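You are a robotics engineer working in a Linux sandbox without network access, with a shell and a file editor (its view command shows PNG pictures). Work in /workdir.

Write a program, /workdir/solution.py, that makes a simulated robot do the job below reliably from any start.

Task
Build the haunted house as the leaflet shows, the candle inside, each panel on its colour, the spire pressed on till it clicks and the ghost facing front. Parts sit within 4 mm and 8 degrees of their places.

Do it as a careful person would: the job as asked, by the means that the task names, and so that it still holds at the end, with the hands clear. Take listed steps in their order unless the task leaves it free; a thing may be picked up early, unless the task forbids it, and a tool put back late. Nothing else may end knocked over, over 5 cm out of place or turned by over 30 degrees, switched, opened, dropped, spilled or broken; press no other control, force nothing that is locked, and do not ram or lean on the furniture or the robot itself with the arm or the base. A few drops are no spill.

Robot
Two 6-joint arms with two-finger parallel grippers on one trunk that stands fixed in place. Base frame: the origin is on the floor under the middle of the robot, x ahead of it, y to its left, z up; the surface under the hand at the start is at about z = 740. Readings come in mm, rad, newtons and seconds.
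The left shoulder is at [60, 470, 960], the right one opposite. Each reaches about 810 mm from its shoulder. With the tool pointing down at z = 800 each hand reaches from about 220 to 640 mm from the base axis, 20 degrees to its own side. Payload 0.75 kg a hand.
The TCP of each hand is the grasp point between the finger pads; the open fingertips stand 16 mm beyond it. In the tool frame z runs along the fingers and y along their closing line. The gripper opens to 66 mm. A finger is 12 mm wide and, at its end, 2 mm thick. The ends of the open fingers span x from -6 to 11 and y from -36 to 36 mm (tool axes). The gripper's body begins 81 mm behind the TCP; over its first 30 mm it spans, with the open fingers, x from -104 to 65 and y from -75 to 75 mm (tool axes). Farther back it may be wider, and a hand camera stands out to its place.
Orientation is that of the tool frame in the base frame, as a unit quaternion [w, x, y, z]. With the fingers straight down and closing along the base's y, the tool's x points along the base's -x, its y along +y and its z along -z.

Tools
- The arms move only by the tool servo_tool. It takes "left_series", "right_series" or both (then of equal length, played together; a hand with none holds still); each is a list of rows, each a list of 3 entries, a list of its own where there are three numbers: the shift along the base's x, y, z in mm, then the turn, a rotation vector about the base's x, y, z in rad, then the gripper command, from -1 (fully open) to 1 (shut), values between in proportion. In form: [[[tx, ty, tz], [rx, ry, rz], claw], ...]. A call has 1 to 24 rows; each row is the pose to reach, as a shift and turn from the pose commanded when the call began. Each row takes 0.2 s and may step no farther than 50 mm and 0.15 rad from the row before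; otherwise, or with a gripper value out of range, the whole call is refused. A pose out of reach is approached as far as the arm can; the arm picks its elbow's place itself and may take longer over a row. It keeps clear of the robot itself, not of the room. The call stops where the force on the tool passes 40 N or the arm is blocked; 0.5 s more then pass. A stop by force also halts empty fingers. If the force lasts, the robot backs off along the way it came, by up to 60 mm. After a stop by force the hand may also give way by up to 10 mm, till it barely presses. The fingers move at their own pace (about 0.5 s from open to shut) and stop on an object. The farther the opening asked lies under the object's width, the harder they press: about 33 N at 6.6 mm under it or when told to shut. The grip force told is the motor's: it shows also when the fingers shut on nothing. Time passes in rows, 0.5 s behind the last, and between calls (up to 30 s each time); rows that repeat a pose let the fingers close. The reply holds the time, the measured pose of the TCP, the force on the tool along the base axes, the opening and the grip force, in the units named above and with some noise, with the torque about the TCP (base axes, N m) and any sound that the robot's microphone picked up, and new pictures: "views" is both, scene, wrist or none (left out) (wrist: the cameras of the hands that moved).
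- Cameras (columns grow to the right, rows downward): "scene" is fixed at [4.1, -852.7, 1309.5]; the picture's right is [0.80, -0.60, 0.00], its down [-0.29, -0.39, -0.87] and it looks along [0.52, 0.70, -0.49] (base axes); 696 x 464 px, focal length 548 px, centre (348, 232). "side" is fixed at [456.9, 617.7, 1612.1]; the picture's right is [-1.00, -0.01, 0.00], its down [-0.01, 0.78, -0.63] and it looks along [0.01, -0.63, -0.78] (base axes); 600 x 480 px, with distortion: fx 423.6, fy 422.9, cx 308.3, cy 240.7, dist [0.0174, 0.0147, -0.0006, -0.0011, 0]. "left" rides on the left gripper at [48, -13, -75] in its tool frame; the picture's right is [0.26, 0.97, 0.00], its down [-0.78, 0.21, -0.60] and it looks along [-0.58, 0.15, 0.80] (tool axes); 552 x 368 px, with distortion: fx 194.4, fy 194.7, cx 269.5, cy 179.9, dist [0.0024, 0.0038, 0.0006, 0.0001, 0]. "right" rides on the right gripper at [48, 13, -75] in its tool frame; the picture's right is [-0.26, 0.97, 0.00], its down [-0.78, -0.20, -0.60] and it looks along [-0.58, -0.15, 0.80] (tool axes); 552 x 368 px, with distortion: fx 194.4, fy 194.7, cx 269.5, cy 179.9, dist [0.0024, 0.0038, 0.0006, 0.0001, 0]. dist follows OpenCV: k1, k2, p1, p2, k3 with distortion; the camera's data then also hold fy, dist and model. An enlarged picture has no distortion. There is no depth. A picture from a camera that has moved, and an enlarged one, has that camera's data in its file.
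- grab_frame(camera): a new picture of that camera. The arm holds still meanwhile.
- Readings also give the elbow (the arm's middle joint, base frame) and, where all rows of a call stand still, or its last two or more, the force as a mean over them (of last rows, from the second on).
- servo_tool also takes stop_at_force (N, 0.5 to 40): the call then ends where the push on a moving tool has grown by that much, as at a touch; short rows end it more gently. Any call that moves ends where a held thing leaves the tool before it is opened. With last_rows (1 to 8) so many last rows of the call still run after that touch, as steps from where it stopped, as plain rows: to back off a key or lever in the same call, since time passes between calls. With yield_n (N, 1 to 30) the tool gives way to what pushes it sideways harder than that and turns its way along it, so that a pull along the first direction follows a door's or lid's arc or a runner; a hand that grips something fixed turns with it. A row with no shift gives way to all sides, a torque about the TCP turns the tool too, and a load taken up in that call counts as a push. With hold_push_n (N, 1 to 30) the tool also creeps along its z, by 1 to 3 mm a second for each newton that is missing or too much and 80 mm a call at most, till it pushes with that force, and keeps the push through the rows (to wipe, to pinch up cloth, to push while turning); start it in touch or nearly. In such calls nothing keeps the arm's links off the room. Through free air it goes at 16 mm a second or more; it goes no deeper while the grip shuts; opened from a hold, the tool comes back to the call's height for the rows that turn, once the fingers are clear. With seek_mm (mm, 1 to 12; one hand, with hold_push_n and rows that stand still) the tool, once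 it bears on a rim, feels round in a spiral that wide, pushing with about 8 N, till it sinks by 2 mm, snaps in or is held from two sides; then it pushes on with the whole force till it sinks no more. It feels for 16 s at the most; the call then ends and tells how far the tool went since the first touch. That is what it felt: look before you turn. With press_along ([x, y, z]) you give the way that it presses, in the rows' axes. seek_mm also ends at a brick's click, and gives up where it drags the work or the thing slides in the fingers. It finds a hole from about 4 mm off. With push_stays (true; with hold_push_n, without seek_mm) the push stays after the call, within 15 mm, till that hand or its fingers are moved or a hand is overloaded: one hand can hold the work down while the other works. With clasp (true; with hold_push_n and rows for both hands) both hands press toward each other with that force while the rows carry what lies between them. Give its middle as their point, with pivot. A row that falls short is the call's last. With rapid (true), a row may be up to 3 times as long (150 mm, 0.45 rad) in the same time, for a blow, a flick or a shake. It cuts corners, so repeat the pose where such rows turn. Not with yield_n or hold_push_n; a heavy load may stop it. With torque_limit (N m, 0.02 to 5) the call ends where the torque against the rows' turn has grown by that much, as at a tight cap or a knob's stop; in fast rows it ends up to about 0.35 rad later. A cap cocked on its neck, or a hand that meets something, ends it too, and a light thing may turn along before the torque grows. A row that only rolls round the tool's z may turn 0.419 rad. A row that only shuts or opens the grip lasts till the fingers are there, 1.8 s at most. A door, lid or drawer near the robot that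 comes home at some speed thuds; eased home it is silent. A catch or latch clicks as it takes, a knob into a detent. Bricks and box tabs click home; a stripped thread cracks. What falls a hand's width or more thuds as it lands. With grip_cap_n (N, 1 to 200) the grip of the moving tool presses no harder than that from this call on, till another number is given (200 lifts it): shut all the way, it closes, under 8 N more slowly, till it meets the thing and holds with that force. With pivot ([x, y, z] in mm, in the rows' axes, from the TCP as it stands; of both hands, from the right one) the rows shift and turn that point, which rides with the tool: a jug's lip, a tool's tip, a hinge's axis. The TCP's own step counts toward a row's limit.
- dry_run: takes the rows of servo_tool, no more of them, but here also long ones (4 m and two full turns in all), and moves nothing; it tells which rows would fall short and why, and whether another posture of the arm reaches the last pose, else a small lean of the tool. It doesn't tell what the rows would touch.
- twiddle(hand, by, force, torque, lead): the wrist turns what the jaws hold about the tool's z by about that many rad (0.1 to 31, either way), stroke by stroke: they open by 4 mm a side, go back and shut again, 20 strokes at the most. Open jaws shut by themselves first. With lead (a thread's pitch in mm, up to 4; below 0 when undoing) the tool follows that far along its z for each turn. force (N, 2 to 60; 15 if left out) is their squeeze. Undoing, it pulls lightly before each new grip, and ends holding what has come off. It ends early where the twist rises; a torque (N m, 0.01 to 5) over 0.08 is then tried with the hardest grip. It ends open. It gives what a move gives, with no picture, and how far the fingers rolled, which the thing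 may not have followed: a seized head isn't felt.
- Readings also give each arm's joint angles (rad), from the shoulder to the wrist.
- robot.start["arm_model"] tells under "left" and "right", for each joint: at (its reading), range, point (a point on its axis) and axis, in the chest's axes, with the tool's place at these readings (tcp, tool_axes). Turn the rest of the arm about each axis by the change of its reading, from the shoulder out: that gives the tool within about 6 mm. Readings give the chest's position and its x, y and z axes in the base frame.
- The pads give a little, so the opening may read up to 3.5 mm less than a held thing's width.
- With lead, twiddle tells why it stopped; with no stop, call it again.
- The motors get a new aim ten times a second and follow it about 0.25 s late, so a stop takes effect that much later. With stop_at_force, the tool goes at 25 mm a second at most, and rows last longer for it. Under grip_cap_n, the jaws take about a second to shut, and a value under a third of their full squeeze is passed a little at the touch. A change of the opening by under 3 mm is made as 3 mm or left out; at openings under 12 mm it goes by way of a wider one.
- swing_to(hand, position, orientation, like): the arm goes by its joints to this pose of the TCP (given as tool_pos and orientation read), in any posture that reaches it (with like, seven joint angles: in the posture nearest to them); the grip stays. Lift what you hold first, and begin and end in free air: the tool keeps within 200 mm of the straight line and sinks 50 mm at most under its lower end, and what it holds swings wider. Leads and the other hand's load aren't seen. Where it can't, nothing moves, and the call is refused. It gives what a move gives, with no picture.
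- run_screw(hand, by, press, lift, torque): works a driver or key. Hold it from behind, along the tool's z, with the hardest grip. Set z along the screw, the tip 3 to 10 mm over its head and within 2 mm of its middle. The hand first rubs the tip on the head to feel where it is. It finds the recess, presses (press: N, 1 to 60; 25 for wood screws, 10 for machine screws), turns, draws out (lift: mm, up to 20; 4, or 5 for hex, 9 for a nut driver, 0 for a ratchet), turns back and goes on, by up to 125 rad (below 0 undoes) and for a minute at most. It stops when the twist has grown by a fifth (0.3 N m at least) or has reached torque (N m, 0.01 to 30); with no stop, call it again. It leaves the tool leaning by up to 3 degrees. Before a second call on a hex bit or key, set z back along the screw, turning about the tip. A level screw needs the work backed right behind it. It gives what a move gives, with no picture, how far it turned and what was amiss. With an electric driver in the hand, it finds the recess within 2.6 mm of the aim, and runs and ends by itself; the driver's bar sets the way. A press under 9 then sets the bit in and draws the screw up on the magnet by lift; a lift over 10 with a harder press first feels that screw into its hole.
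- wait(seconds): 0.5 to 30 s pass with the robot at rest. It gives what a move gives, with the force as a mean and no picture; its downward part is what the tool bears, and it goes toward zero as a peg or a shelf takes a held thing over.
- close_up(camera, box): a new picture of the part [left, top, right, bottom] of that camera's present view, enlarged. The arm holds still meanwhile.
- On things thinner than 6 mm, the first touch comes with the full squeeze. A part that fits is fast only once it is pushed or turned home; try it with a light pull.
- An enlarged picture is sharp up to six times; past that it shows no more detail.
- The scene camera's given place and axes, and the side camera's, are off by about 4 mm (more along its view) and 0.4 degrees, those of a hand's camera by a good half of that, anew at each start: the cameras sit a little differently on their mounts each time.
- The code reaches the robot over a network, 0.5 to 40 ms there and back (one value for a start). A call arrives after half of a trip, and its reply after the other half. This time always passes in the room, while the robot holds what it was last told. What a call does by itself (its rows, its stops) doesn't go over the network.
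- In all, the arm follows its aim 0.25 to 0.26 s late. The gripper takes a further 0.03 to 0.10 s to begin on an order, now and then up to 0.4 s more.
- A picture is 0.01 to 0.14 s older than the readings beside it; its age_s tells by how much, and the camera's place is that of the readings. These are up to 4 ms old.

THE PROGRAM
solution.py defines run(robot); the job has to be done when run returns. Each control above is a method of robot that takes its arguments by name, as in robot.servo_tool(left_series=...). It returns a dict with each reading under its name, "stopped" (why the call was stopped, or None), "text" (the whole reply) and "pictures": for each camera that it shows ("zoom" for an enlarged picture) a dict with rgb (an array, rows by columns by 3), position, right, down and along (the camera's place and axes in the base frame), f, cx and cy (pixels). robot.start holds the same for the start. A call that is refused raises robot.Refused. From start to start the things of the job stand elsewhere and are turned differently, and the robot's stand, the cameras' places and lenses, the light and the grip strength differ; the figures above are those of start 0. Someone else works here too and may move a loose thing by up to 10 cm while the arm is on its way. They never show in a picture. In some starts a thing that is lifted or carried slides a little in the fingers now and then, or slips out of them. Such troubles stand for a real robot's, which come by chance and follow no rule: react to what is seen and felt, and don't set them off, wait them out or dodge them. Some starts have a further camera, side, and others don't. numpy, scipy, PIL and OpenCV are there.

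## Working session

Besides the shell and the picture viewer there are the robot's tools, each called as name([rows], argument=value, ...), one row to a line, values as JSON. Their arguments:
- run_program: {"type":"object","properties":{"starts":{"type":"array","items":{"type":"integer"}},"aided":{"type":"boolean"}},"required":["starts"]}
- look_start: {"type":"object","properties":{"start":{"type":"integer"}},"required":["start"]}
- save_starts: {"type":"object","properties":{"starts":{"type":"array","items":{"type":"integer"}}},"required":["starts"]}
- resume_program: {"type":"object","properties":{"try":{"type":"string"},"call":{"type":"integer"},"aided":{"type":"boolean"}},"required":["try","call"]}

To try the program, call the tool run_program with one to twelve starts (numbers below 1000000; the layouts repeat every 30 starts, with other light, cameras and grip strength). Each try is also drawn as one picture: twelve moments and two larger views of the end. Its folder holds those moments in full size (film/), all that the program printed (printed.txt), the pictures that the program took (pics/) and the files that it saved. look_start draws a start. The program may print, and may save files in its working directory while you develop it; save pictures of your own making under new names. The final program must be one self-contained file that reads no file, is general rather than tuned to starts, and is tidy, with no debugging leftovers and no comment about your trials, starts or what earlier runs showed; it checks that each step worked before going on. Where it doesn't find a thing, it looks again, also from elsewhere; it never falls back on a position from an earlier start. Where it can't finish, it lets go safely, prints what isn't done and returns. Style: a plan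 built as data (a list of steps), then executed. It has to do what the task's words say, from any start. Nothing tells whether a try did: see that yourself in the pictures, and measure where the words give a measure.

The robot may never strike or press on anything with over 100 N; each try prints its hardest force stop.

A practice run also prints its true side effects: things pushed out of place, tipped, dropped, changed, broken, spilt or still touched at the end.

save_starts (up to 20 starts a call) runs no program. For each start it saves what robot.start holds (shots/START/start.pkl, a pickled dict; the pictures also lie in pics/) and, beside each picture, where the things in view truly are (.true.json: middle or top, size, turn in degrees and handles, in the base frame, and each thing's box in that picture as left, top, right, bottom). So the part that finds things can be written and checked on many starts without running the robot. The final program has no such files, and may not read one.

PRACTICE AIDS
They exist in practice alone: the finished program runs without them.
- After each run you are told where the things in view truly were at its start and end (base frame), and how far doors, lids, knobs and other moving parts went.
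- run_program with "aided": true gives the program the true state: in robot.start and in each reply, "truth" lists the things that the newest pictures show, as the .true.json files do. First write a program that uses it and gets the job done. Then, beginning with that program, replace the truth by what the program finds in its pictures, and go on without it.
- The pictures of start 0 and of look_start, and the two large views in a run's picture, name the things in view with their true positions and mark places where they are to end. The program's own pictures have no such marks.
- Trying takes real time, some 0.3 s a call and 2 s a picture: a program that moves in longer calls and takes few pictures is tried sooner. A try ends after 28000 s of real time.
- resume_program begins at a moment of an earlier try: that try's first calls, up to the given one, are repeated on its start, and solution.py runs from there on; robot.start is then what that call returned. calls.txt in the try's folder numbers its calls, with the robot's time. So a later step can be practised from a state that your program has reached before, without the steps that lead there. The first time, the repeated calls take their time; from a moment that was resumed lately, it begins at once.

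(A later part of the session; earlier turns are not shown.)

run_program(starts=[125,126,127,128,129,130,131,132,133,134,135,148])

```text
start 125: the program ran to its end; ended at 814 s after 437 calls; force stops 0; side effects: house cat is still touched; house pumpkin is still touched; picture: runs/027_start125/film.png
truly, at the start (base frame, mm): haunted house base middle [529.0, 35.0, 761.0], turned -104.0 degrees; battery candle middle [383.0, 261.0, 767.0], turned 61.0 degrees; corner post middle [620.0, -178.0, 810.0], turned -90.0 degrees; corner post middle [620.0, -236.0, 810.0], turned -90.0 degrees; corner post middle [620.0, -294.0, 810.0], turned -90.0 degrees; corner post middle [620.0, -352.0, 810.0], turned -90.0 degrees; door panel middle [591.0, 423.0, 795.0], turned -82.0 degrees; bat panel middle [496.0, 409.0, 795.0], turned -82.0 degrees; cat panel middle [638.0, 430.0, 795.0], turned -82.0 degrees; web panel middle [543.0, 416.0, 795.0], turned -82.0 degrees; ceiling plate middle [357.0, 403.0, 784.0], turned 178.0 degrees; house roof middle [401.0, -374.0, 775.0], turned -138.0 degrees; bare tree middle [659.0, 308.0, 811.0], turned -82.0 degrees; little ghost middle [578.0, -439.0, 773.0], turned 37.0 degrees; picket fence middle [516.0, 287.0, 773.0], turned -82.0 degrees; picket fence middle [587.0, 297.0, 773.0], turned -82.0 degrees
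truly, at the end (base frame, mm): haunted house base middle [409.0, 81.0, 761.0], turned -103.0 degrees; battery candle middle [447.0, 72.0, 785.0], turned 172.0 degrees; corner post middle [410.0, 132.0, 822.0], turned -13.0 degrees; corner post middle [388.0, 35.0, 822.0], turned -14.0 degrees; corner post middle [508.0, 109.0, 822.0], turned -13.0 degrees; corner post middle [485.0, 12.0, 822.0], turned -103.0 degrees; door panel middle [577.0, 425.0, 795.0], turned -83.0 degrees; bat panel middle [482.0, 412.0, 795.0], turned -83.0 degrees; cat panel middle [332.0, 436.0, 1049.0], turned -2.0 degrees; web panel middle [530.0, 419.0, 795.0], turned -83.0 degrees; ceiling plate middle [357.0, 403.0, 784.0], turned 178.0 degrees; house roof middle [401.0, -374.0, 775.0], turned -138.0 degrees; bare tree middle [644.0, 309.0, 811.0], turned -82.0 degrees; little ghost middle [578.0, -439.0, 773.0], turned 37.0 degrees; picket fence middle [502.0, 290.0, 773.0], turned -83.0 degrees; picket fence middle [573.0, 299.0, 773.0], turned -82.0 degrees
the pumpkin has slid in the fingers; trying again
the pumpkin slipped out; trying again
the yellow panel is not where it was; trying again
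Stopped: the yellow panel is nowhere to be seen. Not done: install yellow panel, install green panel, install orange panel, install purple panel, install ceiling, install roof, install spire, install pumpkin, install ghost, install tree, install fence 1, install fence 2, inspect base
time 1265 cpu 77

start 126: the program ran to its end; ended at 1681 s after 1070 calls; force stops 0; side effects: none; picture: runs/027_start126/film.png
truly, at the start (base frame, mm): haunted house base middle [486.0, -90.0, 761.0], turned -78.0 degrees; battery candle middle [325.0, 113.0, 767.0], turned -28.0 degrees; corner post middle [624.0, -375.0, 810.0], turned -100.0 degrees; corner post middle [615.0, -432.0, 810.0], turned -100.0 degrees; corner post middle [605.0, -489.0, 810.0], turned -100.0 degrees; corner post middle [595.0, -546.0, 810.0], turned -100.0 degrees; door panel middle [568.0, 301.0, 795.0], turned -89.0 degrees; bat panel middle [472.0, 298.0, 795.0], turned -89.0 degrees; cat panel middle [616.0, 302.0, 795.0], turned -89.0 degrees; web panel middle [520.0, 299.0, 795.0], turned -89.0 degrees; ceiling plate middle [328.0, 243.0, 784.0], turned -80.0 degrees; house roof middle [373.0, -427.0, 775.0], turned -111.0 degrees; bare tree middle [621.0, 178.0, 811.0], turned -89.0 degrees; little ghost middle [534.0, -506.0, 780.0], turned -100.0 degrees; picket fence middle [477.0, 175.0, 773.0], turned -89.0 degrees; picket fence middle [549.0, 176.0, 773.0], turned -89.0 degrees
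truly, at the end (base frame, mm): haunted house base middle [381.0, -53.0, 761.0], turned -70.0 degrees; battery candle middle [417.0, -38.0, 785.0], turned -42.0 degrees; corner post middle [354.0, -9.0, 822.0], turned -70.0 degrees; corner post middle [388.0, -103.0, 822.0], turned -69.0 degrees; corner post middle [448.0, 25.0, 822.0], turned -70.0 degrees; corner post middle [483.0, -69.0, 822.0], turned -71.0 degrees; door panel middle [372.0, -56.0, 821.0], turned -70.0 degrees; bat panel middle [435.0, -85.0, 821.0], turned -160.0 degrees; cat panel middle [401.0, 7.0, 821.0], turned 20.0 degrees; web panel middle [466.0, -22.0, 821.0], turned -70.0 degrees; ceiling plate middle [418.0, -39.0, 916.0], turned 20.0 degrees; house roof middle [419.0, -39.0, 913.0], turned 20.0 degrees; bare tree middle [381.0, 63.0, 823.0], turned -70.0 degrees; little ghost middle [393.0, -161.0, 792.0], turned -70.0 degrees; picket fence middle [263.0, -6.0, 785.0], turned -70.0 degrees; picket fence middle [321.0, -165.0, 785.0], turned -70.0 degrees
the yellow panel has slid in the fingers; trying again
the fence 1 has slid in the fingers; trying again
the fence 1 has slid in the fingers; trying again
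the fence 1 has slid in the fingers; trying again
The haunted house is built.
time 2175 cpu 119

start 127: the program ran to its end; ended at 1290 s after 830 calls; force stops 0; side effects: none; picture: runs/027_start127/film.png
truly, at the start (base frame, mm): haunted house base middle [423.0, 6.0, 761.0], turned 81.0 degrees; battery candle middle [311.0, 235.0, 767.0], turned 11.0 degrees; corner post middle [581.0, -215.0, 810.0], turned -75.0 degrees; corner post middle [596.0, -271.0, 810.0], turned -75.0 degrees; corner post middle [611.0, -327.0, 810.0], turned -75.0 degrees; corner post middle [626.0, -383.0, 810.0], turned -75.0 degrees; door panel middle [589.0, 371.0, 795.0], turned -93.0 degrees; bat panel middle [493.0, 376.0, 795.0], turned -93.0 degrees; cat panel middle [637.0, 368.0, 795.0], turned -93.0 degrees; web panel middle [541.0, 374.0, 795.0], turned -93.0 degrees; ceiling plate middle [356.0, 415.0, 784.0], turned -34.0 degrees; house roof middle [321.0, -391.0, 775.0], turned -91.0 degrees; bare tree middle [632.0, 244.0, 811.0], turned -93.0 degrees; little ghost middle [554.0, -372.0, 780.0], turned -75.0 degrees; picket fence middle [488.0, 253.0, 773.0], turned -93.0 degrees; picket fence middle [560.0, 248.0, 773.0], turned -93.0 degrees
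truly, at the end (base frame, mm): haunted house base middle [424.0, 6.0, 761.0], turned 81.0 degrees; battery candle middle [384.0, 12.0, 785.0], turned -3.0 degrees; corner post middle [425.0, -45.0, 822.0], turned -9.0 degrees; corner post middle [441.0, 54.0, 822.0], turned -8.0 degrees; corner post middle [326.0, -29.0, 822.0], turned -9.0 degrees; corner post middle [342.0, 70.0, 822.0], turned -10.0 degrees; door panel middle [433.0, 4.0, 821.0], turned -99.0 degrees; bat panel middle [391.0, 62.0, 821.0], turned -9.0 degrees; cat panel middle [376.0, -37.0, 821.0], turned -9.0 degrees; web panel middle [334.0, 20.0, 821.0], turned -100.0 degrees; ceiling plate middle [384.0, 12.0, 916.0], turned 80.0 degrees; house roof middle [385.0, 12.0, 913.0], turned -99.0 degrees; bare tree middle [367.0, -94.0, 823.0], turned -99.0 degrees; little ghost middle [465.0, 107.0, 792.0], turned 80.0 degrees; picket fence middle [504.0, -92.0, 785.0], turned 81.0 degrees; picket fence middle [531.0, 75.0, 785.0], turned -99.0 degrees
the fence 1 has slid in the fingers; trying again
The haunted house is built.
time 1758 cpu 87

start 128: the program ran to its end; ended at 1298 s after 820 calls; force stops 0; side effects: none; picture: runs/027_start128/film.png
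truly, at the start (base frame, mm): haunted house base middle [401.0, -45.0, 761.0], turned -2.0 degrees; battery candle middle [287.0, 132.0, 767.0], turned -107.0 degrees; corner post middle [577.0, -325.0, 810.0], turned -92.0 degrees; corner post middle [575.0, -383.0, 810.0], turned -92.0 degrees; corner post middle [572.0, -441.0, 810.0], turned -92.0 degrees; corner post middle [570.0, -499.0, 810.0], turned -92.0 degrees; door panel middle [557.0, 302.0, 795.0], turned -85.0 degrees; bat panel middle [462.0, 294.0, 795.0], turned -85.0 degrees; cat panel middle [605.0, 306.0, 795.0], turned -85.0 degrees; web panel middle [510.0, 298.0, 795.0], turned -85.0 degrees; ceiling plate middle [352.0, 385.0, 784.0], turned 93.0 degrees; house roof middle [371.0, -403.0, 775.0], turned 2.0 degrees; bare tree middle [618.0, 183.0, 811.0], turned -85.0 degrees; little ghost middle [504.0, -467.0, 780.0], turned -92.0 degrees; picket fence middle [475.0, 171.0, 773.0], turned -85.0 degrees; picket fence middle [546.0, 177.0, 773.0], turned -85.0 degrees
truly, at the end (base frame, mm): haunted house base middle [374.0, -14.0, 761.0], turned 1.0 degrees; battery candle middle [372.0, 26.0, 785.0], turned 170.0 degrees; corner post middle [324.0, -25.0, 822.0], turned 1.0 degrees; corner post middle [424.0, -24.0, 822.0], turned 0.0 degrees; corner post middle [323.0, 75.0, 822.0], turned 1.0 degrees; corner post middle [423.0, 77.0, 822.0], turned 91.0 degrees; door panel middle [374.0, -24.0, 821.0], turned 1.0 degrees; bat panel middle [424.0, 27.0, 821.0], turned -89.0 degrees; cat panel middle [324.0, 25.0, 821.0], turned -89.0 degrees; web panel middle [373.0, 75.0, 821.0], turned 1.0 degrees; ceiling plate middle [373.0, 26.0, 916.0], turned -89.0 degrees; house roof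 middle [374.0, 26.0, 913.0], turned -179.0 degrees; bare tree middle [265.0, 24.0, 823.0], turned 1.0 degrees; little ghost middle [480.0, -38.0, 792.0], turned 0.0 degrees; picket fence middle [290.0, -110.0, 785.0], turned -179.0 degrees; picket fence middle [460.0, -108.0, 785.0], turned 1.0 degrees
the fence 1 has slid in the fingers; trying again
The haunted house is built.
time 1777 cpu 90

start 129: the program ran to its end; ended at 1335 s after 852 calls; force stops 0; side effects: none; picture: runs/027_start129/film.png
truly, at the start (base frame, mm): haunted house base middle [430.0, -14.0, 761.0], turned 176.0 degrees; battery candle middle [318.0, 169.0, 767.0], turned -89.0 degrees; corner post middle [521.0, -206.0, 810.0], turned -90.0 degrees; corner post middle [520.0, -264.0, 810.0], turned -90.0 degrees; corner post middle [520.0, -322.0, 810.0], turned -90.0 degrees; corner post middle [520.0, -380.0, 810.0], turned -90.0 degrees; door panel middle [507.0, 345.0, 795.0], turned -89.0 degrees; bat panel middle [411.0, 343.0, 795.0], turned -89.0 degrees; cat panel middle [555.0, 347.0, 795.0], turned -89.0 degrees; web panel middle [459.0, 344.0, 795.0], turned -89.0 degrees; ceiling plate middle [286.0, 366.0, 784.0], turned 84.0 degrees; house roof middle [316.0, -360.0, 775.0], turned -96.0 degrees; bare tree middle [560.0, 223.0, 811.0], turned -89.0 degrees; little ghost middle [519.0, -465.0, 773.0], turned -1.0 degrees; picket fence middle [416.0, 219.0, 773.0], turned -89.0 degrees; picket fence middle [488.0, 221.0, 773.0], turned -89.0 degrees
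truly, at the end (base frame, mm): haunted house base middle [361.0, 27.0, 761.0], turned 169.0 degrees; battery candle middle [353.0, -11.0, 785.0], turned -92.0 degrees; corner post middle [413.0, 27.0, 822.0], turned -11.0 degrees; corner post middle [314.0, 47.0, 822.0], turned -11.0 degrees; corner post middle [393.0, -71.0, 822.0], turned -12.0 degrees; corner post middle [295.0, -52.0, 822.0], turned -11.0 degrees; door panel middle [364.0, 37.0, 821.0], turned -11.0 degrees; bat panel middle [305.0, -3.0, 821.0], turned -101.0 degrees; cat panel middle [403.0, -22.0, 821.0], turned -101.0 degrees; web panel middle [344.0, -61.0, 821.0], turned -11.0 degrees; ceiling plate middle [353.0, -13.0, 916.0], turned -101.0 degrees; house roof middle [354.0, -12.0, 913.0], turned 79.0 degrees; bare tree middle [460.0, -33.0, 823.0], turned -11.0 degrees; little ghost middle [262.0, 72.0, 792.0], turned 169.0 degrees; picket fence middle [463.0, 104.0, 785.0], turned -11.0 degrees; picket fence middle [296.0, 137.0, 785.0], turned -11.0 degrees
The haunted house is built.
time 1712 cpu 99

start 130: the program ran to its end; ended at 1531 s after 958 calls; force stops 0; side effects: none; picture: runs/027_start130/film.png
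truly, at the start (base frame, mm): haunted house base middle [503.0, -66.0, 761.0], turned 174.0 degrees; battery candle middle [466.0, 174.0, 767.0], turned 97.0 degrees; corner post middle [620.0, -278.0, 810.0], turned -90.0 degrees; corner post middle [620.0, -336.0, 810.0], turned -90.0 degrees; corner post middle [620.0, -394.0, 810.0], turned -90.0 degrees; corner post middle [620.0, -452.0, 810.0], turned -90.0 degrees; door panel middle [629.0, 325.0, 795.0], turned -87.0 degrees; bat panel middle [533.0, 320.0, 795.0], turned -87.0 degrees; cat panel middle [677.0, 327.0, 795.0], turned -87.0 degrees; web panel middle [581.0, 322.0, 795.0], turned -87.0 degrees; ceiling plate middle [388.0, 342.0, 784.0], turned -73.0 degrees; house roof middle [409.0, -467.0, 775.0], turned -144.0 degrees; bare tree middle [686.0, 203.0, 811.0], turned -87.0 degrees; little ghost middle [553.0, -423.0, 780.0], turned -90.0 degrees; picket fence middle [542.0, 196.0, 773.0], turned -87.0 degrees; picket fence middle [614.0, 200.0, 773.0], turned -87.0 degrees
truly, at the end (base frame, mm): haunted house base middle [407.0, 39.0, 761.0], turned 163.0 degrees; battery candle middle [394.0, 2.0, 785.0], turned -9.0 degrees; corner post middle [458.0, 34.0, 822.0], turned -18.0 degrees; corner post middle [362.0, 63.0, 822.0], turned -17.0 degrees; corner post middle [428.0, -62.0, 822.0], turned -17.0 degrees; corner post middle [332.0, -32.0, 822.0], turned -17.0 degrees; door panel middle [410.0, 48.0, 821.0], turned -17.0 degrees; bat panel middle [347.0, 16.0, 821.0], turned -107.0 degrees; cat panel middle [442.0, -14.0, 821.0], turned -107.0 degrees; web panel middle [380.0, -47.0, 821.0], turned -17.0 degrees; ceiling plate middle [395.0, 0.0, 916.0], turned 163.0 degrees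; house roof middle [395.0, 0.0, 913.0], turned -17.0 degrees; bare tree middle [498.0, -31.0, 823.0], turned -17.0 degrees; little ghost middle [313.0, 94.0, 792.0], turned 163.0 degrees; picket fence middle [516.0, 104.0, 785.0], turned -17.0 degrees; picket fence middle [354.0, 155.0, 785.0], turned -17.0 degrees
the orange panel is not where it was; trying again
the tree does not go in; trying again
the tree does not go in; trying again
The haunted house is built.
time 2093 cpu 101

start 131: the program ran to its end; ended at 1723 s after 1067 calls; force stops 0; side effects: none; picture: runs/027_start131/film.png
truly, at the start (base frame, mm): haunted house base middle [498.0, -22.0, 761.0], turned 14.0 degrees; battery candle middle [290.0, 238.0, 767.0], turned 50.0 degrees; corner post middle [603.0, -253.0, 810.0], turned -80.0 degrees; corner post middle [613.0, -310.0, 810.0], turned -80.0 degrees; corner post middle [623.0, -367.0, 810.0], turned -80.0 degrees; corner post middle [633.0, -424.0, 810.0], turned -80.0 degrees; door panel middle [556.0, 367.0, 795.0], turned -93.0 degrees; bat panel middle [461.0, 373.0, 795.0], turned -93.0 degrees; cat panel middle [604.0, 364.0, 795.0], turned -93.0 degrees; web panel middle [509.0, 370.0, 795.0], turned -93.0 degrees; ceiling plate middle [328.0, 357.0, 784.0], turned -84.0 degrees; house roof middle [356.0, -398.0, 775.0], turned 159.0 degrees; bare tree middle [599.0, 240.0, 811.0], turned -93.0 degrees; little ghost middle [562.0, -407.0, 780.0], turned -80.0 degrees; picket fence middle [455.0, 249.0, 773.0], turned -93.0 degrees; picket fence middle [527.0, 245.0, 773.0], turned -93.0 degrees
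truly, at the end (base frame, mm): haunted house base middle [369.0, -78.0, 761.0], turned 28.0 degrees; battery candle middle [349.0, -43.0, 785.0], turned -21.0 degrees; corner post middle [329.0, -110.0, 822.0], turned -60.0 degrees; corner post middle [417.0, -62.0, 822.0], turned -62.0 degrees; corner post middle [282.0, -22.0, 822.0], turned -62.0 degrees; corner post middle [370.0, 26.0, 822.0], turned -62.0 degrees; door panel middle [374.0, -86.0, 821.0], turned -152.0 degrees; bat panel middle [394.0, -18.0, 821.0], turned 118.0 degrees; cat panel middle [305.0, -66.0, 821.0], turned -62.0 degrees; web panel middle [326.0, 2.0, 821.0], turned 29.0 degrees; ceiling plate middle [351.0, -42.0, 916.0], turned 118.0 degrees; house roof middle [351.0, -42.0, 913.0], turned -62.0 degrees; bare tree middle [254.0, -94.0, 823.0], turned -151.0 degrees; little ghost middle [473.0, -49.0, 792.0], turned 29.0 degrees; picket fence middle [339.0, -202.0, 785.0], turned -152.0 degrees; picket fence middle [488.0, -121.0, 785.0], turned 29.0 degrees
the fence 1 is not where it was; trying again
the fence 1 is not where it was; trying again
the fence 1 has slid in the fingers; trying again
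the fence 1 is not where it was; trying again
the fence 1 is not where it was; trying again
the fence 1 has slid in the fingers; trying again
the fence 1 has slid in the fingers; trying again
the fence 1 is not where it was; trying again
the fence 2 is not where it was; trying again
The haunted house is built.
time 2167 cpu 121

start 132: the program ran to its end; ended at 1368 s after 855 calls; force stops 0; side effects: none; picture: runs/027_start132/film.png
truly, at the start (base frame, mm): haunted house base middle [515.0, 15.0, 761.0], turned -87.0 degrees; battery candle middle [476.0, 211.0, 767.0], turned 86.0 degrees; corner post middle [620.0, -178.0, 810.0], turned -90.0 degrees; corner post middle [620.0, -236.0, 810.0], turned -90.0 degrees; corner post middle [620.0, -294.0, 810.0], turned -90.0 degrees; corner post middle [620.0, -352.0, 810.0], turned -90.0 degrees; door panel middle [593.0, 472.0, 795.0], turned -87.0 degrees; bat panel middle [497.0, 466.0, 795.0], turned -87.0 degrees; cat panel middle [641.0, 475.0, 795.0], turned -87.0 degrees; web panel middle [545.0, 469.0, 795.0], turned -87.0 degrees; ceiling plate middle [380.0, 401.0, 784.0], turned -79.0 degrees; house roof middle [406.0, -304.0, 775.0], turned -21.0 degrees; bare tree middle [651.0, 351.0, 811.0], turned -87.0 degrees; little ghost middle [447.0, -449.0, 773.0], turned -36.0 degrees; picket fence middle [507.0, 343.0, 773.0], turned -87.0 degrees; picket fence middle [579.0, 347.0, 773.0], turned -87.0 degrees
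truly, at the end (base frame, mm): haunted house base middle [379.0, 47.0, 761.0], turned -83.0 degrees; battery candle middle [418.0, 52.0, 785.0], turned 77.0 degrees; corner post middle [364.0, 95.0, 822.0], turned 7.0 degrees; corner post middle [375.0, -4.0, 822.0], turned 7.0 degrees; corner post middle [463.0, 107.0, 822.0], turned 7.0 degrees; corner post middle [475.0, 8.0, 822.0], turned -84.0 degrees; door panel middle [370.0, 46.0, 821.0], turned -83.0 degrees; bat panel middle [424.0, 2.0, 821.0], turned -174.0 degrees; cat panel middle [413.0, 101.0, 821.0], turned 7.0 degrees; web panel middle [469.0, 57.0, 821.0], turned -83.0 degrees; ceiling plate middle [420.0, 52.0, 916.0], turned -83.0 degrees; house roof middle [420.0, 52.0, 913.0], turned -173.0 degrees; bare tree middle [407.0, 158.0, 823.0], turned -83.0 degrees; little ghost middle [368.0, -61.0, 792.0], turned -83.0 degrees; picket fence middle [275.0, 120.0, 785.0], turned 97.0 degrees; picket fence middle [296.0, -49.0, 785.0], turned -83.0 degrees
the orange panel is not where it was; trying again
The haunted house is built.
time 1792 cpu 97

start 133: the program ran to its end; ended at 1449 s after 942 calls; force stops 0; side effects: none; picture: runs/027_start133/film.png
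truly, at the start (base frame, mm): haunted house base middle [493.0, 27.0, 761.0], turned -91.0 degrees; battery candle middle [288.0, 150.0, 767.0], turned -86.0 degrees; corner post middle [594.0, -211.0, 810.0], turned -90.0 degrees; corner post middle [594.0, -269.0, 810.0], turned -90.0 degrees; corner post middle [594.0, -327.0, 810.0], turned -90.0 degrees; corner post middle [594.0, -385.0, 810.0], turned -90.0 degrees; door panel middle [535.0, 379.0, 795.0], turned -89.0 degrees; bat panel middle [439.0, 377.0, 795.0], turned -89.0 degrees; cat panel middle [583.0, 381.0, 795.0], turned -89.0 degrees; web panel middle [487.0, 378.0, 795.0], turned -89.0 degrees; ceiling plate middle [307.0, 337.0, 784.0], turned -171.0 degrees; house roof middle [365.0, -317.0, 775.0], turned -142.0 degrees; bare tree middle [588.0, 257.0, 811.0], turned -89.0 degrees; little ghost middle [406.0, -470.0, 773.0], turned -118.0 degrees; picket fence middle [444.0, 253.0, 773.0], turned -89.0 degrees; picket fence middle [516.0, 255.0, 773.0], turned -89.0 degrees
truly, at the end (base frame, mm): haunted house base middle [355.0, 42.0, 761.0], turned -90.0 degrees; battery candle middle [394.0, 43.0, 785.0], turned 71.0 degrees; corner post middle [345.0, 92.0, 822.0], turned 1.0 degrees; corner post middle [345.0, -8.0, 822.0], turned -1.0 degrees; corner post middle [445.0, 93.0, 822.0], turned -90.0 degrees; corner post middle [446.0, -8.0, 822.0], turned 0.0 degrees; door panel middle [345.0, 42.0, 821.0], turned -90.0 degrees; bat panel middle [396.0, -8.0, 821.0], turned 1.0 degrees; cat panel middle [394.0, 92.0, 821.0], turned 0.0 degrees; web panel middle [446.0, 43.0, 821.0], turned -90.0 degrees; ceiling plate middle [395.0, 42.0, 916.0], turned 1.0 degrees; house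 roof middle [396.0, 42.0, 913.0], turned -179.0 degrees; bare tree middle [394.0, 150.0, 823.0], turned -90.0 degrees; little ghost middle [331.0, -64.0, 792.0], turned -90.0 degrees; picket fence middle [260.0, 127.0, 785.0], turned 90.0 degrees; picket fence middle [261.0, -44.0, 785.0], turned -89.0 degrees
the fence 1 has slid in the fingers; trying again
the fence 1 has slid in the fingers; trying again
The haunted house is built.
time 1880 cpu 102

start 134: the program ran to its end; ended at 1417 s after 824 calls; force stops 0; side effects: house pumpkin is still touched; picture: runs/027_start134/film.png
truly, at the start (base frame, mm): haunted house base middle [433.0, 92.0, 761.0], turned -170.0 degrees; battery candle middle [385.0, 317.0, 767.0], turned -138.0 degrees; corner post middle [606.0, -186.0, 810.0], turned -115.0 degrees; corner post middle [582.0, -238.0, 810.0], turned -115.0 degrees; corner post middle [557.0, -291.0, 810.0], turned -115.0 degrees; corner post middle [533.0, -344.0, 810.0], turned -115.0 degrees; door panel middle [564.0, 452.0, 795.0], turned -93.0 degrees; bat panel middle [468.0, 457.0, 795.0], turned -93.0 degrees; cat panel middle [612.0, 450.0, 795.0], turned -93.0 degrees; web panel middle [516.0, 455.0, 795.0], turned -93.0 degrees; ceiling plate middle [332.0, 446.0, 784.0], turned -94.0 degrees; house roof middle [329.0, -332.0, 775.0], turned 83.0 degrees; bare tree middle [608.0, 326.0, 811.0], turned -93.0 degrees; little ghost middle [484.0, -289.0, 780.0], turned -115.0 degrees; picket fence middle [464.0, 333.0, 773.0], turned -93.0 degrees; picket fence middle [536.0, 329.0, 773.0], turned -93.0 degrees
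truly, at the end (base frame, mm): haunted house base middle [375.0, 124.0, 761.0], turned -175.0 degrees; battery candle middle [378.0, 85.0, 785.0], turned -167.0 degrees; corner post middle [424.0, 138.0, 822.0], turned 5.0 degrees; corner post middle [325.0, 130.0, 822.0], turned 5.0 degrees; corner post middle [432.0, 38.0, 822.0], turned 5.0 degrees; corner post middle [333.0, 30.0, 822.0], turned 5.0 degrees; door panel middle [374.0, 134.0, 821.0], turned 4.0 degrees; bat panel middle [329.0, 80.0, 821.0], turned -85.0 degrees; cat panel middle [428.0, 88.0, 821.0], turned 95.0 degrees; web panel middle [383.0, 35.0, 821.0], turned 5.0 degrees; ceiling plate middle [378.0, 84.0, 916.0], turned -175.0 degrees; house roof middle [379.0, 84.0, 913.0], turned 5.0 degrees; bare tree middle [608.0, 326.0, 811.0], turned -93.0 degrees; little ghost middle [484.0, -289.0, 780.0], turned -115.0 degrees; picket fence middle [464.0, 333.0, 773.0], turned -93.0 degrees; picket fence middle [536.0, 329.0, 773.0], turned -93.0 degrees
the pumpkin slipped out; trying again
the pumpkin is not where it was; trying again
the pumpkin does not show in the hand; trying again
the pumpkin slipped out; trying again
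Stopped: the pumpkin is nowhere to be seen. Not done: install pumpkin, install ghost, install tree, install fence 1, install fence 2, inspect base
time 1815 cpu 99

start 135: the program ran to its end; ended at 1076 s after 677 calls; force stops 0; side effects: none; picture: runs/027_start135/film.png
truly, at the start (base frame, mm): haunted house base middle [472.0, -2.0, 761.0], turned 86.0 degrees; battery candle middle [293.0, 155.0, 767.0], turned -72.0 degrees; corner post middle [564.0, -252.0, 810.0], turned -88.0 degrees; corner post middle [566.0, -310.0, 810.0], turned -88.0 degrees; corner post middle [568.0, -368.0, 810.0], turned -88.0 degrees; corner post middle [570.0, -426.0, 810.0], turned -88.0 degrees; door panel middle [549.0, 362.0, 795.0], turned -82.0 degrees; bat panel middle [454.0, 349.0, 795.0], turned -82.0 degrees; cat panel middle [597.0, 369.0, 795.0], turned -82.0 degrees; web panel middle [501.0, 356.0, 795.0], turned -82.0 degrees; ceiling plate middle [322.0, 383.0, 784.0], turned -86.0 degrees; house roof middle [356.0, -434.0, 775.0], turned 159.0 degrees; bare tree middle [616.0, 246.0, 811.0], turned -82.0 degrees; little ghost middle [502.0, -400.0, 780.0], turned -88.0 degrees; picket fence middle [473.0, 227.0, 773.0], turned -82.0 degrees; picket fence middle [544.0, 236.0, 773.0], turned -82.0 degrees
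truly, at the end (base frame, mm): haunted house base middle [383.0, 11.0, 761.0], turned 85.0 degrees; battery candle middle [342.0, 15.0, 785.0], turned -123.0 degrees; corner post middle [388.0, -39.0, 822.0], turned -5.0 degrees; corner post middle [397.0, 60.0, 822.0], turned -5.0 degrees; corner post middle [288.0, -31.0, 822.0], turned -5.0 degrees; corner post middle [297.0, 69.0, 822.0], turned -5.0 degrees; door panel middle [393.0, 11.0, 821.0], turned -95.0 degrees; bat panel middle [347.0, 65.0, 821.0], turned -5.0 degrees; cat panel middle [338.0, -34.0, 821.0], turned -5.0 degrees; web panel middle [293.0, 19.0, 821.0], turned -95.0 degrees; ceiling plate middle [342.0, 15.0, 916.0], turned 85.0 degrees; house roof middle [342.0, 16.0, 913.0], turned -5.0 degrees; bare tree middle [616.0, 246.0, 811.0], turned -82.0 degrees; little ghost middle [527.0, 10.0, 755.0], turned -14.0 degrees; picket fence middle [473.0, 227.0, 773.0], turned -82.0 degrees; picket fence middle [544.0, 236.0, 773.0], turned -82.0 degrees
the ghost is not where it was; trying again
there is no way to move the ghost; trying again
there is no way to move the ghost; trying again
there is no way to move the ghost; trying again
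there is no way to move the ghost; trying again
there is no way to move the ghost; trying again
there is no way to move the ghost; trying again
there is no way to move the ghost; trying again
there is no way to move the ghost; trying again
Stopped: the ghost is not in its place. Not done: install ghost, install tree, install fence 1, install fence 2, inspect base
time 1540 cpu 174

start 148: the program ran to its end; ended at 1390 s after 870 calls; force stops 0; side effects: none; picture: runs/027_start148/film.png
truly, at the start (base frame, mm): haunted house base middle [501.0, -8.0, 761.0], turned -70.0 degrees; battery candle middle [316.0, 204.0, 767.0], turned -87.0 degrees; corner post middle [580.0, -240.0, 810.0], turned -85.0 degrees; corner post middle [585.0, -298.0, 810.0], turned -85.0 degrees; corner post middle [590.0, -356.0, 810.0], turned -85.0 degrees; corner post middle [595.0, -414.0, 810.0], turned -85.0 degrees; door panel middle [546.0, 410.0, 795.0], turned -77.0 degrees; bat panel middle [453.0, 387.0, 795.0], turned -77.0 degrees; cat panel middle [593.0, 421.0, 795.0], turned -77.0 degrees; web panel middle [500.0, 399.0, 795.0], turned -77.0 degrees; ceiling plate middle [321.0, 342.0, 784.0], turned 80.0 degrees; house roof middle [356.0, -334.0, 775.0], turned -16.0 degrees; bare tree middle [624.0, 301.0, 811.0], turned -77.0 degrees; little ghost middle [525.0, -390.0, 780.0], turned -85.0 degrees; picket fence middle [484.0, 267.0, 773.0], turned -77.0 degrees; picket fence middle [554.0, 284.0, 773.0], turned -77.0 degrees
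truly, at the end (base frame, mm): haunted house base middle [371.0, 48.0, 761.0], turned -60.0 degrees; battery candle middle [404.0, 68.0, 785.0], turned 92.0 degrees; corner post middle [337.0, 86.0, 822.0], turned -60.0 degrees; corner post middle [387.0, -1.0, 822.0], turned -60.0 degrees; corner post middle [423.0, 137.0, 822.0], turned -150.0 degrees; corner post middle [474.0, 50.0, 822.0], turned -151.0 degrees; door panel middle [362.0, 43.0, 821.0], turned -60.0 degrees; bat panel middle [430.0, 25.0, 821.0], turned -150.0 degrees; cat panel middle [380.0, 112.0, 821.0], turned 30.0 degrees; web panel middle [448.0, 93.0, 821.0], turned -60.0 degrees; ceiling plate middle [405.0, 68.0, 916.0], turned -60.0 degrees; house roof middle [405.0, 67.0, 913.0], turned 120.0 degrees; bare tree middle [351.0, 161.0, 823.0], turned -61.0 degrees; little ghost middle [402.0, -57.0, 792.0], turned -60.0 degrees; picket fence middle [246.0, 73.0, 785.0], turned 120.0 degrees; picket fence middle [332.0, -74.0, 785.0], turned 120.0 degrees
the fence 2 is not where it was; trying again
The haunted house is built.
time 1819 cpu 92
```

```bash
cd /workdir && grep -B28 -A6 'pumpkin slipped' runs/027_start125/log.txt | cut -c1-140 | grep -v 'base sh'; echo ------; awk '/===== install pumpkin/,0' runs/027_start134/log.txt | cut -c1-140 | grep -v -E 'base sh|rack sh' | head -60
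```

```text
 896   p103 l post 4 sh 0.94 n 89 su 0 [ 0.  -0.3 -0.1  0.   0.   0.1]
 897   p104 r post 4 sh 0.99 n 56 su 0 [-0.2  0.1  0.  -0.  -0.   0. ]
 897 miss 10 [-0.1  0.6 -9.7] [ 0.   0.1 -0.2]
 899 miss 6 [ 1.1  1.1 -4. ] [ 0.3 -0.2  0. ]
 901 miss 3 [ 0.6  0.3 -2.5] [ 0.1 -0.1  0.2]
 904    at 0 left [-0.5 -0.1  0.1] [-0.6 -0.8  5.2]
 906   p105 l post 4 sh 0.86 n 122 su 0 [ 0.3  0.   0.2  0.2 -0.   0. ]
 906 is down [-0.4  0.   0.4  0.2  0.1 -0.2]
 915   p106 l post 4 sh 0.93 n 164 su 0 [-0.2  0.1  0.3  0.2 -0.  -0.2]
 916   p107 r post 4 sh 0.96 n 84 su 0 [ 0.  -0.  -0.  -0.1 -0.1  0.1]
 916 PLACED post 4 [ 0.2  0.  -0.3 -0.1  0.1  0.1]
 916 ===== slide panel rack 320 cpu 56
 918 tow [0. 0. 0. 0. 0. 0.] 0.0
 918 ===== install yellow panel 320 cpu 58
 918 route yellow panel 0.3 [('left', array([452., 125., 772.]))]
 931   p108 l panel rack sh 0.76 n 84 su 3 [ 0.4  1.4  0.6  0.   0.  -0.4]
 931   p108 l panel rack sh 0.79 n 85 su 1 [ 0.3  1.5  0.6 -0.1 -0.  -0.5]
 931   p108 l yellow panel sh 1.00 n 39 su 1 [-0.  -0.   0.   1.  -2.2 -0.2]
 934   p109 l panel rack sh 0.91 n 60 su 0 [-0.2  0.2  0.4 -0.  -0.  -0.1]
 934   p109 l yellow panel sh 0.98 n 30 su 1 [ 0.5 -0.3  0.  -0.2  0.4 -0.1]
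 938   p110 l panel rack sh 0.55 n 43 su 0 [-0.4 -0.4  0.  -0.   0.  -0.1]
 938   p110 l panel rack sh 0.55 n 43 su 0 [-0.4 -0.4 -0.   0.   0.  -0.1]
 938   p110 l yellow panel sh 0.76 n 24 su 13 [ 2.5  0.1  0.2 -0.   0.2 -0.4]
 938   p110 l yellow panel sh 0.80 n 26 su 6 [ 2.4 -0.1  0.1 -0.   0.4 -0.2]
 938   p110 l yellow panel sh 0.83 n 27 su 2 [ 2.1 -0.4  0.  -0.2  0.7  0. ]
 952 TROUBLE the pumpkin slipped out
 953 route yellow panel 0.4 [('left', array([452., 125., 772.]))]
 960   p111 l panel rack sh 0.04 n 4 su 0 [ 0.2  0.   0.  -0.  -0.   0.1]
 960   p111 l panel rack sh 0.80 n 78 su 18 [-14.   -2.1  -0.2  -0.    0.1  -0.5]
 960   p111 l yellow panel sh 0.12 n 60 su 11 [ 3.7  0.6  0.4 -0.   0.2 -0.4]
 960   p111 l yellow panel sh 0.11 n 58 su 1 [ 3.3  1.2  0.  -0.1  0.4 -0.4]
 960   p111 l yellow panel sh 0.12 n 62 su 0 [ 4.4  2.9  0.  -0.3 -0.3 -0.5]
------
1305 ===== install pumpkin 598 cpu 66
1310 route pumpkin 7.1 [('right', array([ 334., -130.,  740.])), ('left', array([421., 187., 772.]))]
1323   p184 r pumpkin sh 0.85 n 94 su 0 [-0.5 -0.2 -0.  -0.   0.   0.8]
1323   p184 r pumpkin sh 0.85 n 94 su 0 [-0.5 -0.2  0.   0.  -0.   0.9]
1323   p184 r pumpkin sh 0.85 n 94 su 0 [-0.6 -0.2  0.1  0.  -0.   1.6]
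1325   p185 r pumpkin sh 0.86 n 101 su 0 [-0.4 -0.5 -0.2 -0.   0.   0.2]
1327   p186 r pumpkin sh 0.87 n 100 su 0 [-0.2 -0.1 -0.2 -0.   0.   0.1]
1329 reach miss [ 0.3 -0.1  0.6] [-0.1  0.   0.2]
1331 grip 39.2 [ 0.3 -0.   0.6  0.   0.1 -0. ]
1333 lifted [ 1.   0.6 28.7] [ 0.7  0.6 -2.7]
1334   p187 r pumpkin sh 0.93 n 69 su 0 [-0.2 -0.3  0.7  0.1 -0.  -0. ]
1342   p188 l pumpkin sh 0.97 n 34 su 1 [ 1.2  0.9 -0.8  0.1 -0.1  0. ]
1343   p189 r pumpkin sh 0.96 n 71 su 1 [-0.5 -0.4  0.4 -0.2  0.   0. ]
1344 miss 16 [ -0.6  -0.9 -16.8] [ 0.1  0.2 -0.2]
1346   p190 l pumpkin sh 1.00 n 31 su 0 [ 0.1  0.   0.2  0.3 -0.3 -0.1]
1347   p191 r pumpkin sh 0.88 n 71 su 0 [-0.1 -0.   0.1 -0.2  0.1  0.1]
1347 miss 10 [  0.2  -0.9 -10.2] [-0.1  0.2 -0.1]
1349 miss 6 [-0.8 -2.4 -6.6] [-0.5  0.3 -0.1]
1350 miss 3 [-0.4  0.2 -3.1] [-0.  -0.1  0.1]
1351    at 0 left [ 0.  -0.7  0.1] [ 0.2 -0.4  2.5]
1352   p192 l pumpkin sh 0.88 n 29 su 0 [ 0.2  0.1  0.   0.1 -0.2 -0.1]
1352 is down [ 0.2 -0.7  0.1 -0.1 -0.1 -0.3]
1357   p193 l pumpkin sh 0.74 n 61 su 0 [-0.8  0.6  0.2 -0.2  0.   0. ]
1357   p193 l pumpkin sh 0.75 n 62 su 0 [-0.9  1.1  0.5 -0.1  0.1 -0.1]
1357   p193 l pumpkin sh 0.75 n 63 su 0 [-1.1  2.1  1.1  0.  -0.  -2.1]
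1358   p194 r pumpkin sh 0.87 n 96 su 0 [ 0.3 -0.5 -0.5  0.3  0.   0.1]
1358 route pumpkin 2.2 [('left', array([421., 187., 772.]))]
1371   p195 l pumpkin sh 0.89 n 98 su 1 [-0.2  1.2 -0.4 -0.  -0.   0. ]
1373   p196 l pumpkin sh 0.86 n 97 su 1 [-0.3  0.5  0.4 -0.1  0.  -0.1]
1375 reach miss [-0.4 -0.9  0.2] [ 0.1 -0.1 -0.2]
1376 grip 38.1 [-0.3 -0.   0.2 -0.   0.1  0. ]
1378   STOP left stopped in row 9 (left hand): the held thing left the tool; the commanded pose is now the measured one opening 0.0 [ 332.6 
1378 TROUBLE the pumpkin slipped out
1393   p198 r pumpkin sh 0.42 n 42 su 1 [ 3.5 -1.2  0.5 -0.   0.   0.2]
1393   p198 r pumpkin sh 0.45 n 45 su 4 [  0.5 -11.5   0.1   0.    0.    0.3]
1393   p198 r pumpkin sh 0.44 n 46 su 5 [11.7  4.8  0.8  0.   0.1  1.7]
1403   p199 r pumpkin sh 0.49 n 70 su 1 [ 2.8  1.2  0.9 -0.1 -0.   0.1]
1404   p199 r pumpkin sh 0.47 n 63 su 4 [ 8.2  5.3  0.9 -0.1 -0.   1.6]
1404   p199 r pumpkin sh 0.50 n 69 su 4 [-11.1  -3.4   0.6  -0.1  -0.1   2.7]
1433 search pumpkin False
1441   p209 r pumpkin sh 0.60 n 57 su 0 [ 2.4 -0.5  0.4  0.1  0.1 -1.2]
1441   p209 r pumpkin sh 0.62 n 59 su 2 [-7.1  2.8  0.5  0.1  0.1  1.7]
1441   p209 r pumpkin sh 0.67 n 62 su 0 [ 0.2 -0.1  0.4  0.   0.  -0.4]
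1447   p210 r pumpkin sh 0.70 n 71 su 6 [ 3.  -2.3  1.1 -0.1 -0.1  0.7]
1447   p210 r pumpkin sh 0.67 n 70 su 2 [ 3.5 -2.7  0.5 -0.  -0.   0.4]
1447 search pumpkin True
1448 route pumpkin 2.2 [('left', array([421., 187., 772.]))]
1459   p211 l pumpkin sh 0.64 n 74 su 1 [ 0.9 -0.7  0.4 -0.1 -0.  -0.2]
1459   p211 l pumpkin sh 0.64 n 73 su 0 [ 1.  -0.8  0.1 -0.  -0.  -0.3]
1459   p211 l pumpkin sh 0.62 n 71 su 0 [ 1.  -0.8  0.1 -0.  -0.  -0.7]
1461   p212 l pumpkin sh 0.57 n 69 su 1 [ 0.3  0.   0.5 -0.  -0.  -0.5]
1461   p212 l pumpkin sh 0.62 n 73 su 1 [ 0.2  0.   0.6 -0.1 -0.  -0.3]
1461   p212 l pumpkin sh 0.62 n 76 su 1 [-0.1  0.2  1.  -0.1 -0.  -0.1]
1463   p213 l pumpkin sh 0.54 n 62 su 0 [-0.2  0.2  0.5 -0.  -0.  -0.2]
1463   p213 l pumpkin sh 0.53 n 62 su 0 [-0.2  0.2  0.5 -0.  -0.  -0.1]
1463   p213 l pumpkin sh 0.56 n 65 su 1 [-0.2  0.2  0.5 -0.1 -0.  -0. ]
1465 TROUBLE the pumpkin is not where it was
1474   p214 r pumpkin sh 0.57 n 37 su 0 [ 0.5  0.7  0.2  0.  -0.   0.1]
1474   p214 r pumpkin sh 0.62 n 40 su 0 [ 0.5  0.9  0.  -0.  -0.   0.1]
1474   p214 r pumpkin sh 0.63 n 41 su 0 [ 0.7  0.8 -0.  -0.  -0.   0. ]
```

```bash
cd /workdir && awk '/===== slide base/,/===== install post 1/' runs/027_start125/log.txt | cut -c1-140 | head -60; echo -----;  awk '/===== install pumpkin/,0' runs/027_start134/log.txt | cut -c1-140 | grep -v -E 'base sh|rack sh' | sed -n '61,120p'
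```

```text
 211 ===== slide base 124 cpu 22
 231 tow [-125.    46.1    0.     0.    -0.     1.1] 227.75784049610382
 240 route pumpkin 1.4 [('left', array([486., 152., 772.]))]
 257   p45 l pumpkin sh 0.85 n 99 su 0 [-0.3  0.2  0.3 -0.   0.   0.5]
 257   p45 l pumpkin sh 0.85 n 99 su 0 [-0.3  0.2  0.4 -0.   0.   0.8]
 257   p45 l pumpkin sh 0.82 n 96 su 0 [-0.3  0.2  0.4 -0.   0.   1.5]
 259   p46 l pumpkin sh 0.85 n 99 su 0 [-0.5  0.3 -0.3  0.   0.   0.1]
 259   p46 l pumpkin sh 0.85 n 99 su 0 [-0.5  0.3 -0.3  0.   0.   0.1]
 259   p46 l pumpkin sh 0.85 n 99 su 0 [-0.5  0.3 -0.3  0.   0.1  0.6]
 260   p47 l pumpkin sh 0.84 n 101 su 0 [-0.2 -0.2 -0.   0.  -0.   0. ]
 260   p47 l pumpkin sh 0.84 n 101 su 0 [-0.2 -0.2 -0.   0.   0.   0.1]
 260   p47 l pumpkin sh 0.84 n 101 su 0 [-0.2 -0.2 -0.   0.   0.   0.1]
 263 reach miss [0.4 0.9 0.5] [ 0.3  0.2 -0.2]
 264 grip 40.5 [0.5 0.  0.5 0.  0.3 0. ]
 267 lifted [ 0.5  0.1 29.6] [-0.2  0.  -2.4]
 267   p48 l pumpkin sh 0.86 n 73 su 0 [ 0.5 -0.1  0.3 -0.2 -0.   0.1]
 280   p49 r base sh 0.97 n 110 su 1 [-0.5 -0.6 -0.1 -0.   0.1  0.1]
 280   p49 r pumpkin sh 0.96 n 53 su 0 [ 0.9 -0.4  0.1 -0.5 -0.5 -0.3]
 282   p50 l base sh 1.00 n 314 su 1 [-0.   0.7 -0.4  0.1  0.1 -0.1]
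 282   p50 l pumpkin sh 0.88 n 77 su 1 [-0.3  0.3 -0.1  0.2  0.2  0.1]
 283 miss 16 [  1.5  -0.3 -14.9] [ 0.1 -0.1 -0.1]
 285   p51 r base sh 0.99 n 108 su 0 [ 0.1 -0.1  0.1 -0.   0.   0.1]
 285   p51 r pumpkin sh 0.90 n 47 su 0 [ 0.5 -0.3  0.2 -0.6 -0.6 -0.2]
 286   p52 l base sh 1.00 n 322 su 0 [-0.3  0.1 -0.2 -0.   0.  -0.1]
 286   p52 l pumpkin sh 0.87 n 67 su 0 [-0.3  0.3  0.   0.5  0.4  0.1]
 286 miss 10 [ 0.8 -0.1 -9.6] [0.2 0.1 0.4]
 287 miss 6 [ 0.7 -0.3 -5.4] [-0.1 -0.2 -0.1]
 288 miss 3 [ 0.   0.1 -3.3] [-0.  -0.   0.3]
 289    at 0 left [-0.  -0.   0.3] [1.5 0.2 3.6]
 289   p53 r pumpkin sh 0.76 n 34 su 0 [ 0.2  0.   0.2 -0.2 -0.2 -0.1]
 289   p53 r pumpkin sh 0.91 n 42 su 1 [ 1.4 -1.1  0.4 -4.4 -5.3 -0.1]
 289 is down [ 1.4 -1.2  0.7 -4.5 -5.4 -0.1]
 293 miss 16 [  0.2  -0.2 -15.2] [-0.  -0.  -0.1]
 294   p54 r base sh 0.97 n 107 su 0 [ 0.1 -0.1  0.1 -0.   0.   0. ]
 294   p54 r pumpkin sh 0.93 n 42 su 0 [-0.1  0.1 -0.   0.3  0.2  0.2]
 295   p55 l base sh 1.00 n 302 su 1 [ 0.3  0.2 -0.5  0.  -0.  -0.1]
 295   p55 l pumpkin sh 0.75 n 61 su 1 [-0.4  0.2 -0.1  0.4  0.2  0.1]
 295 TROUBLE the pumpkin has slid in the fingers
 303 tow [-125.    46.1    0.     0.    -0.     1.1] 227.2040003041174
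 317   p56 r base sh 1.00 n 506 su 3 [ 0.5 -0.1  0.7  0.1  0.2  0.1]
 317   p56 r candle sh 0.99 n 68 su 0 [ 0.  -0.   0.   0.   0.1 -0.1]
 319   p57 r base sh 0.96 n 452 su 1 [ 0.  -0.2  0.2  0.1  0.1 -0.1]
 319   p57 r candle sh 0.91 n 52 su 0 [-0.1 -0.  -0.  -0.1  0.  -0.1]
 321   p58 r base sh 0.91 n 422 su 0 [ 0.3 -0.3  0.2  0.  -0.  -0. ]
 321   p58 r candle sh 0.77 n 52 su 0 [-0.1 -0.1 -0.1 -0.1  0.1 -0.1]
 321   p58 r candle sh 0.77 n 52 su 0 [-0.2 -0.1 -0.1 -0.1  0.1 -0.1]
 321   p58 r candle sh 0.77 n 52 su 0 [-0.2 -0.1 -0.  -0.1  0.1 -0.1]
 324 reach miss [-0.2  1.1  0. ] [-0.   0.   0.2]
 326 grip 36.0 [-0.2  0.   0.  -0.   0.  -0. ]
 333 towed [-124.8   46.8   -0. ] [-122.6   46.1    0. ] 1.0377116317766137 [ 7.9  3.1 -1.7]
 349   p59 r base sh 0.90 n 515 su 1 [ 2.5 -0.4 -0.4 -0.  -0.1 -0.7]
 354 tow [0. 0. 0. 0. 0. 0.] 0.0
 354 ===== install post 1 180 cpu 45
-----
1475 route pumpkin 2.6 [('left', array([421., 187., 772.]))]
1489   p215 l pumpkin sh 0.68 n 71 su 4 [-1.2 -1.2  1.4 -0.1 -0.  -0.1]
1489   p215 l pumpkin sh 0.71 n 73 su 3 [-1.3 -1.3  1.3 -0.1 -0.   0.1]
1489   p215 l pumpkin sh 0.67 n 67 su 2 [-1.4 -1.2  1.4 -0.1 -0.   0.8]
1490   p216 l pumpkin sh 0.66 n 67 su 2 [-0.4  0.2  0.9 -0.1 -0.  -0.1]
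1490   p216 l pumpkin sh 0.67 n 68 su 2 [-0.4  0.2  1.  -0.1 -0.  -0.1]
1490   p216 l pumpkin sh 0.68 n 68 su 2 [-0.4  0.4  1.1 -0.1 -0.  -0. ]
1492 reach miss [-0.2  0.4 -0.1] [0.1 0.1 0.3]
1494 grip 38.6 [-0.2  0.  -0.1 -0.   0.1 -0. ]
1497 lifted [-0.9  0.7 29.5] [ 2.4 -4.7 -3.1]
1498   p217 l pumpkin sh 0.44 n 34 su 2 [ 0.3  0.9  1.5 -0.8  0.3 -0. ]
1498   p217 l pumpkin sh 0.64 n 53 su 2 [  0.3  -1.    2.3 -10.    1.2  -0. ]
1498   p217 l pumpkin sh 0.61 n 53 su 1 [  0.7  -0.9   2.4 -10.3  -0.4  -0.5]
1505   p218 r pumpkin sh 0.41 n 32 su 4 [-0.3  1.6  3.   0.2  0.3 -0. ]
1505   p218 r pumpkin sh 0.47 n 34 su 1 [-0.2  0.6  3.4 -3.6  0.7  0. ]
1505   p218 r pumpkin sh 0.47 n 38 su 2 [-0.1  3.7  3.9  8.9  3.2 -0.1]
1524   p219 r pumpkin sh 0.00 n 0 su 0 [0. 0. 0. 0. 0. 0.]
1524   p219 r pumpkin sh 0.00 n 0 su 0 [0. 0. 0. 0. 0. 0.]
1524   p219 r pumpkin sh 0.00 n 0 su 0 [0. 0. 0. 0. 0. 0.]
1525   p220 l pumpkin sh 0.33 n 25 su 1 [ 0.8  0.2  0.1  0.  -0.2 -0. ]
1525   p220 l pumpkin sh 0.53 n 41 su 2 [ 1.   1.   2.8 -7.1  3.1 -0. ]
1525   p220 l pumpkin sh 0.62 n 47 su 1 [ -0.4  -1.4   3.6 -16.6   8.8  -0.5]
1525 TROUBLE the pumpkin does not show in the hand
1526 route pumpkin 1.5 [('left', array([421., 187., 772.]))]
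1541   p221 r pumpkin sh 0.59 n 35 su 2 [ 1.4  1.4  1.4  0.3 -0.3  0.1]
1541   p221 r pumpkin sh 0.59 n 34 su 1 [ 1.7  2.1  1.3  2.6 -1.3 -0.1]
1541   p221 r pumpkin sh 0.71 n 40 su 0 [ -0.8  -1.5   2.4 -11.3   5.7  -0.2]
1542   p222 l pumpkin sh 0.37 n 27 su 1 [ 0.5  0.2 -0.2  0.2  0.3  0. ]
1544 miss 16 [  0.7  -1.  -15.6] [-0.2 -0.2  0.2]
1545   p223 r pumpkin sh 0.60 n 35 su 1 [ 0.7  0.9 -0.2  0.6 -0.3  0.1]
1545   p223 r pumpkin sh 0.60 n 35 su 0 [ 1.1  1.4 -0.4  2.  -1.1  0.1]
1545   p223 r pumpkin sh 0.68 n 41 su 1 [ 1.9  0.4 -1.1 -2.4 -2.3 -0.2]
1546   p224 l pumpkin sh 0.39 n 31 su 1 [0.3 0.2 0.2 0.2 0.5 0.1]
1546 miss 10 [ 0.7 -0.5 -9.9] [-0.5 -0.   0.2]
1547 miss 6 [-0.2 -0.3 -6.7] [-0.1 -0.1 -0.3]
1549 miss 3 [-0.2 -0.2 -3. ] [-0.2 -0.1 -0.1]
1552    at 0 left [ 2.1 -2.  13.1] [-5.2  5.2 19.4]
1556    at 0 left [ 2.4 -2.5 13.1] [-3.5  2.6 20.7]
1559    at 0 left [ 3.8 -3.  11.5] [ 0.   1.3 19.5]
1562 TROUBLE the pumpkin slipped out
1615   p229 l pumpkin sh 0.14 n 8 su 1 [ 2.8 -5.6  0.  -0.   0.   0.3]
1630   p231 l pumpkin sh 0.28 n 8 su 0 [-0.3 -2.   0.   0.   0.  -0.1]
1630   p231 l pumpkin sh 0.37 n 11 su 1 [ 2.9  5.6  0.  -0.  -0.   0.6]
1630   p231 l pumpkin sh 0.38 n 10 su 3 [10.7 -2.3  0.4  0.   0.  -1.1]
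1664   p237 l pumpkin sh 0.23 n 8 su 1 [ 3.   5.6  0.2 -0.  -0.  -0.6]
1664   p237 l pumpkin sh 0.24 n 7 su 0 [ 1.8  1.3  0.1 -0.   0.  -0.4]
1679 search pumpkin False
1708   p244 l pumpkin sh 0.13 n 6 su 0 [ 3.7  0.6  0.2 -0.  -0.   0.6]
1781   p254 l pumpkin sh 0.19 n 17 su 0 [ 3.2 -0.5  0.1  0.  -0.   0.2]
1781   p254 l pumpkin sh 0.12 n 10 su 0 [ 2.7 -0.3  0.1 -0.   0.   0.1]
1801   p257 l pumpkin sh 0.30 n 9 su 0 [ 1.5  1.5  0.  -0.  -0.   0.5]
1801   p257 l pumpkin sh 0.13 n 7 su 2 [-2.9  7.7  0.3 -0.  -0.  -0.2]
1801   p257 l pumpkin sh 0.51 n 15 su 1 [ 4.   4.4  0.  -0.   0.  -1.2]
1805 search pumpkin False
1815 END 824 cpu 99
```

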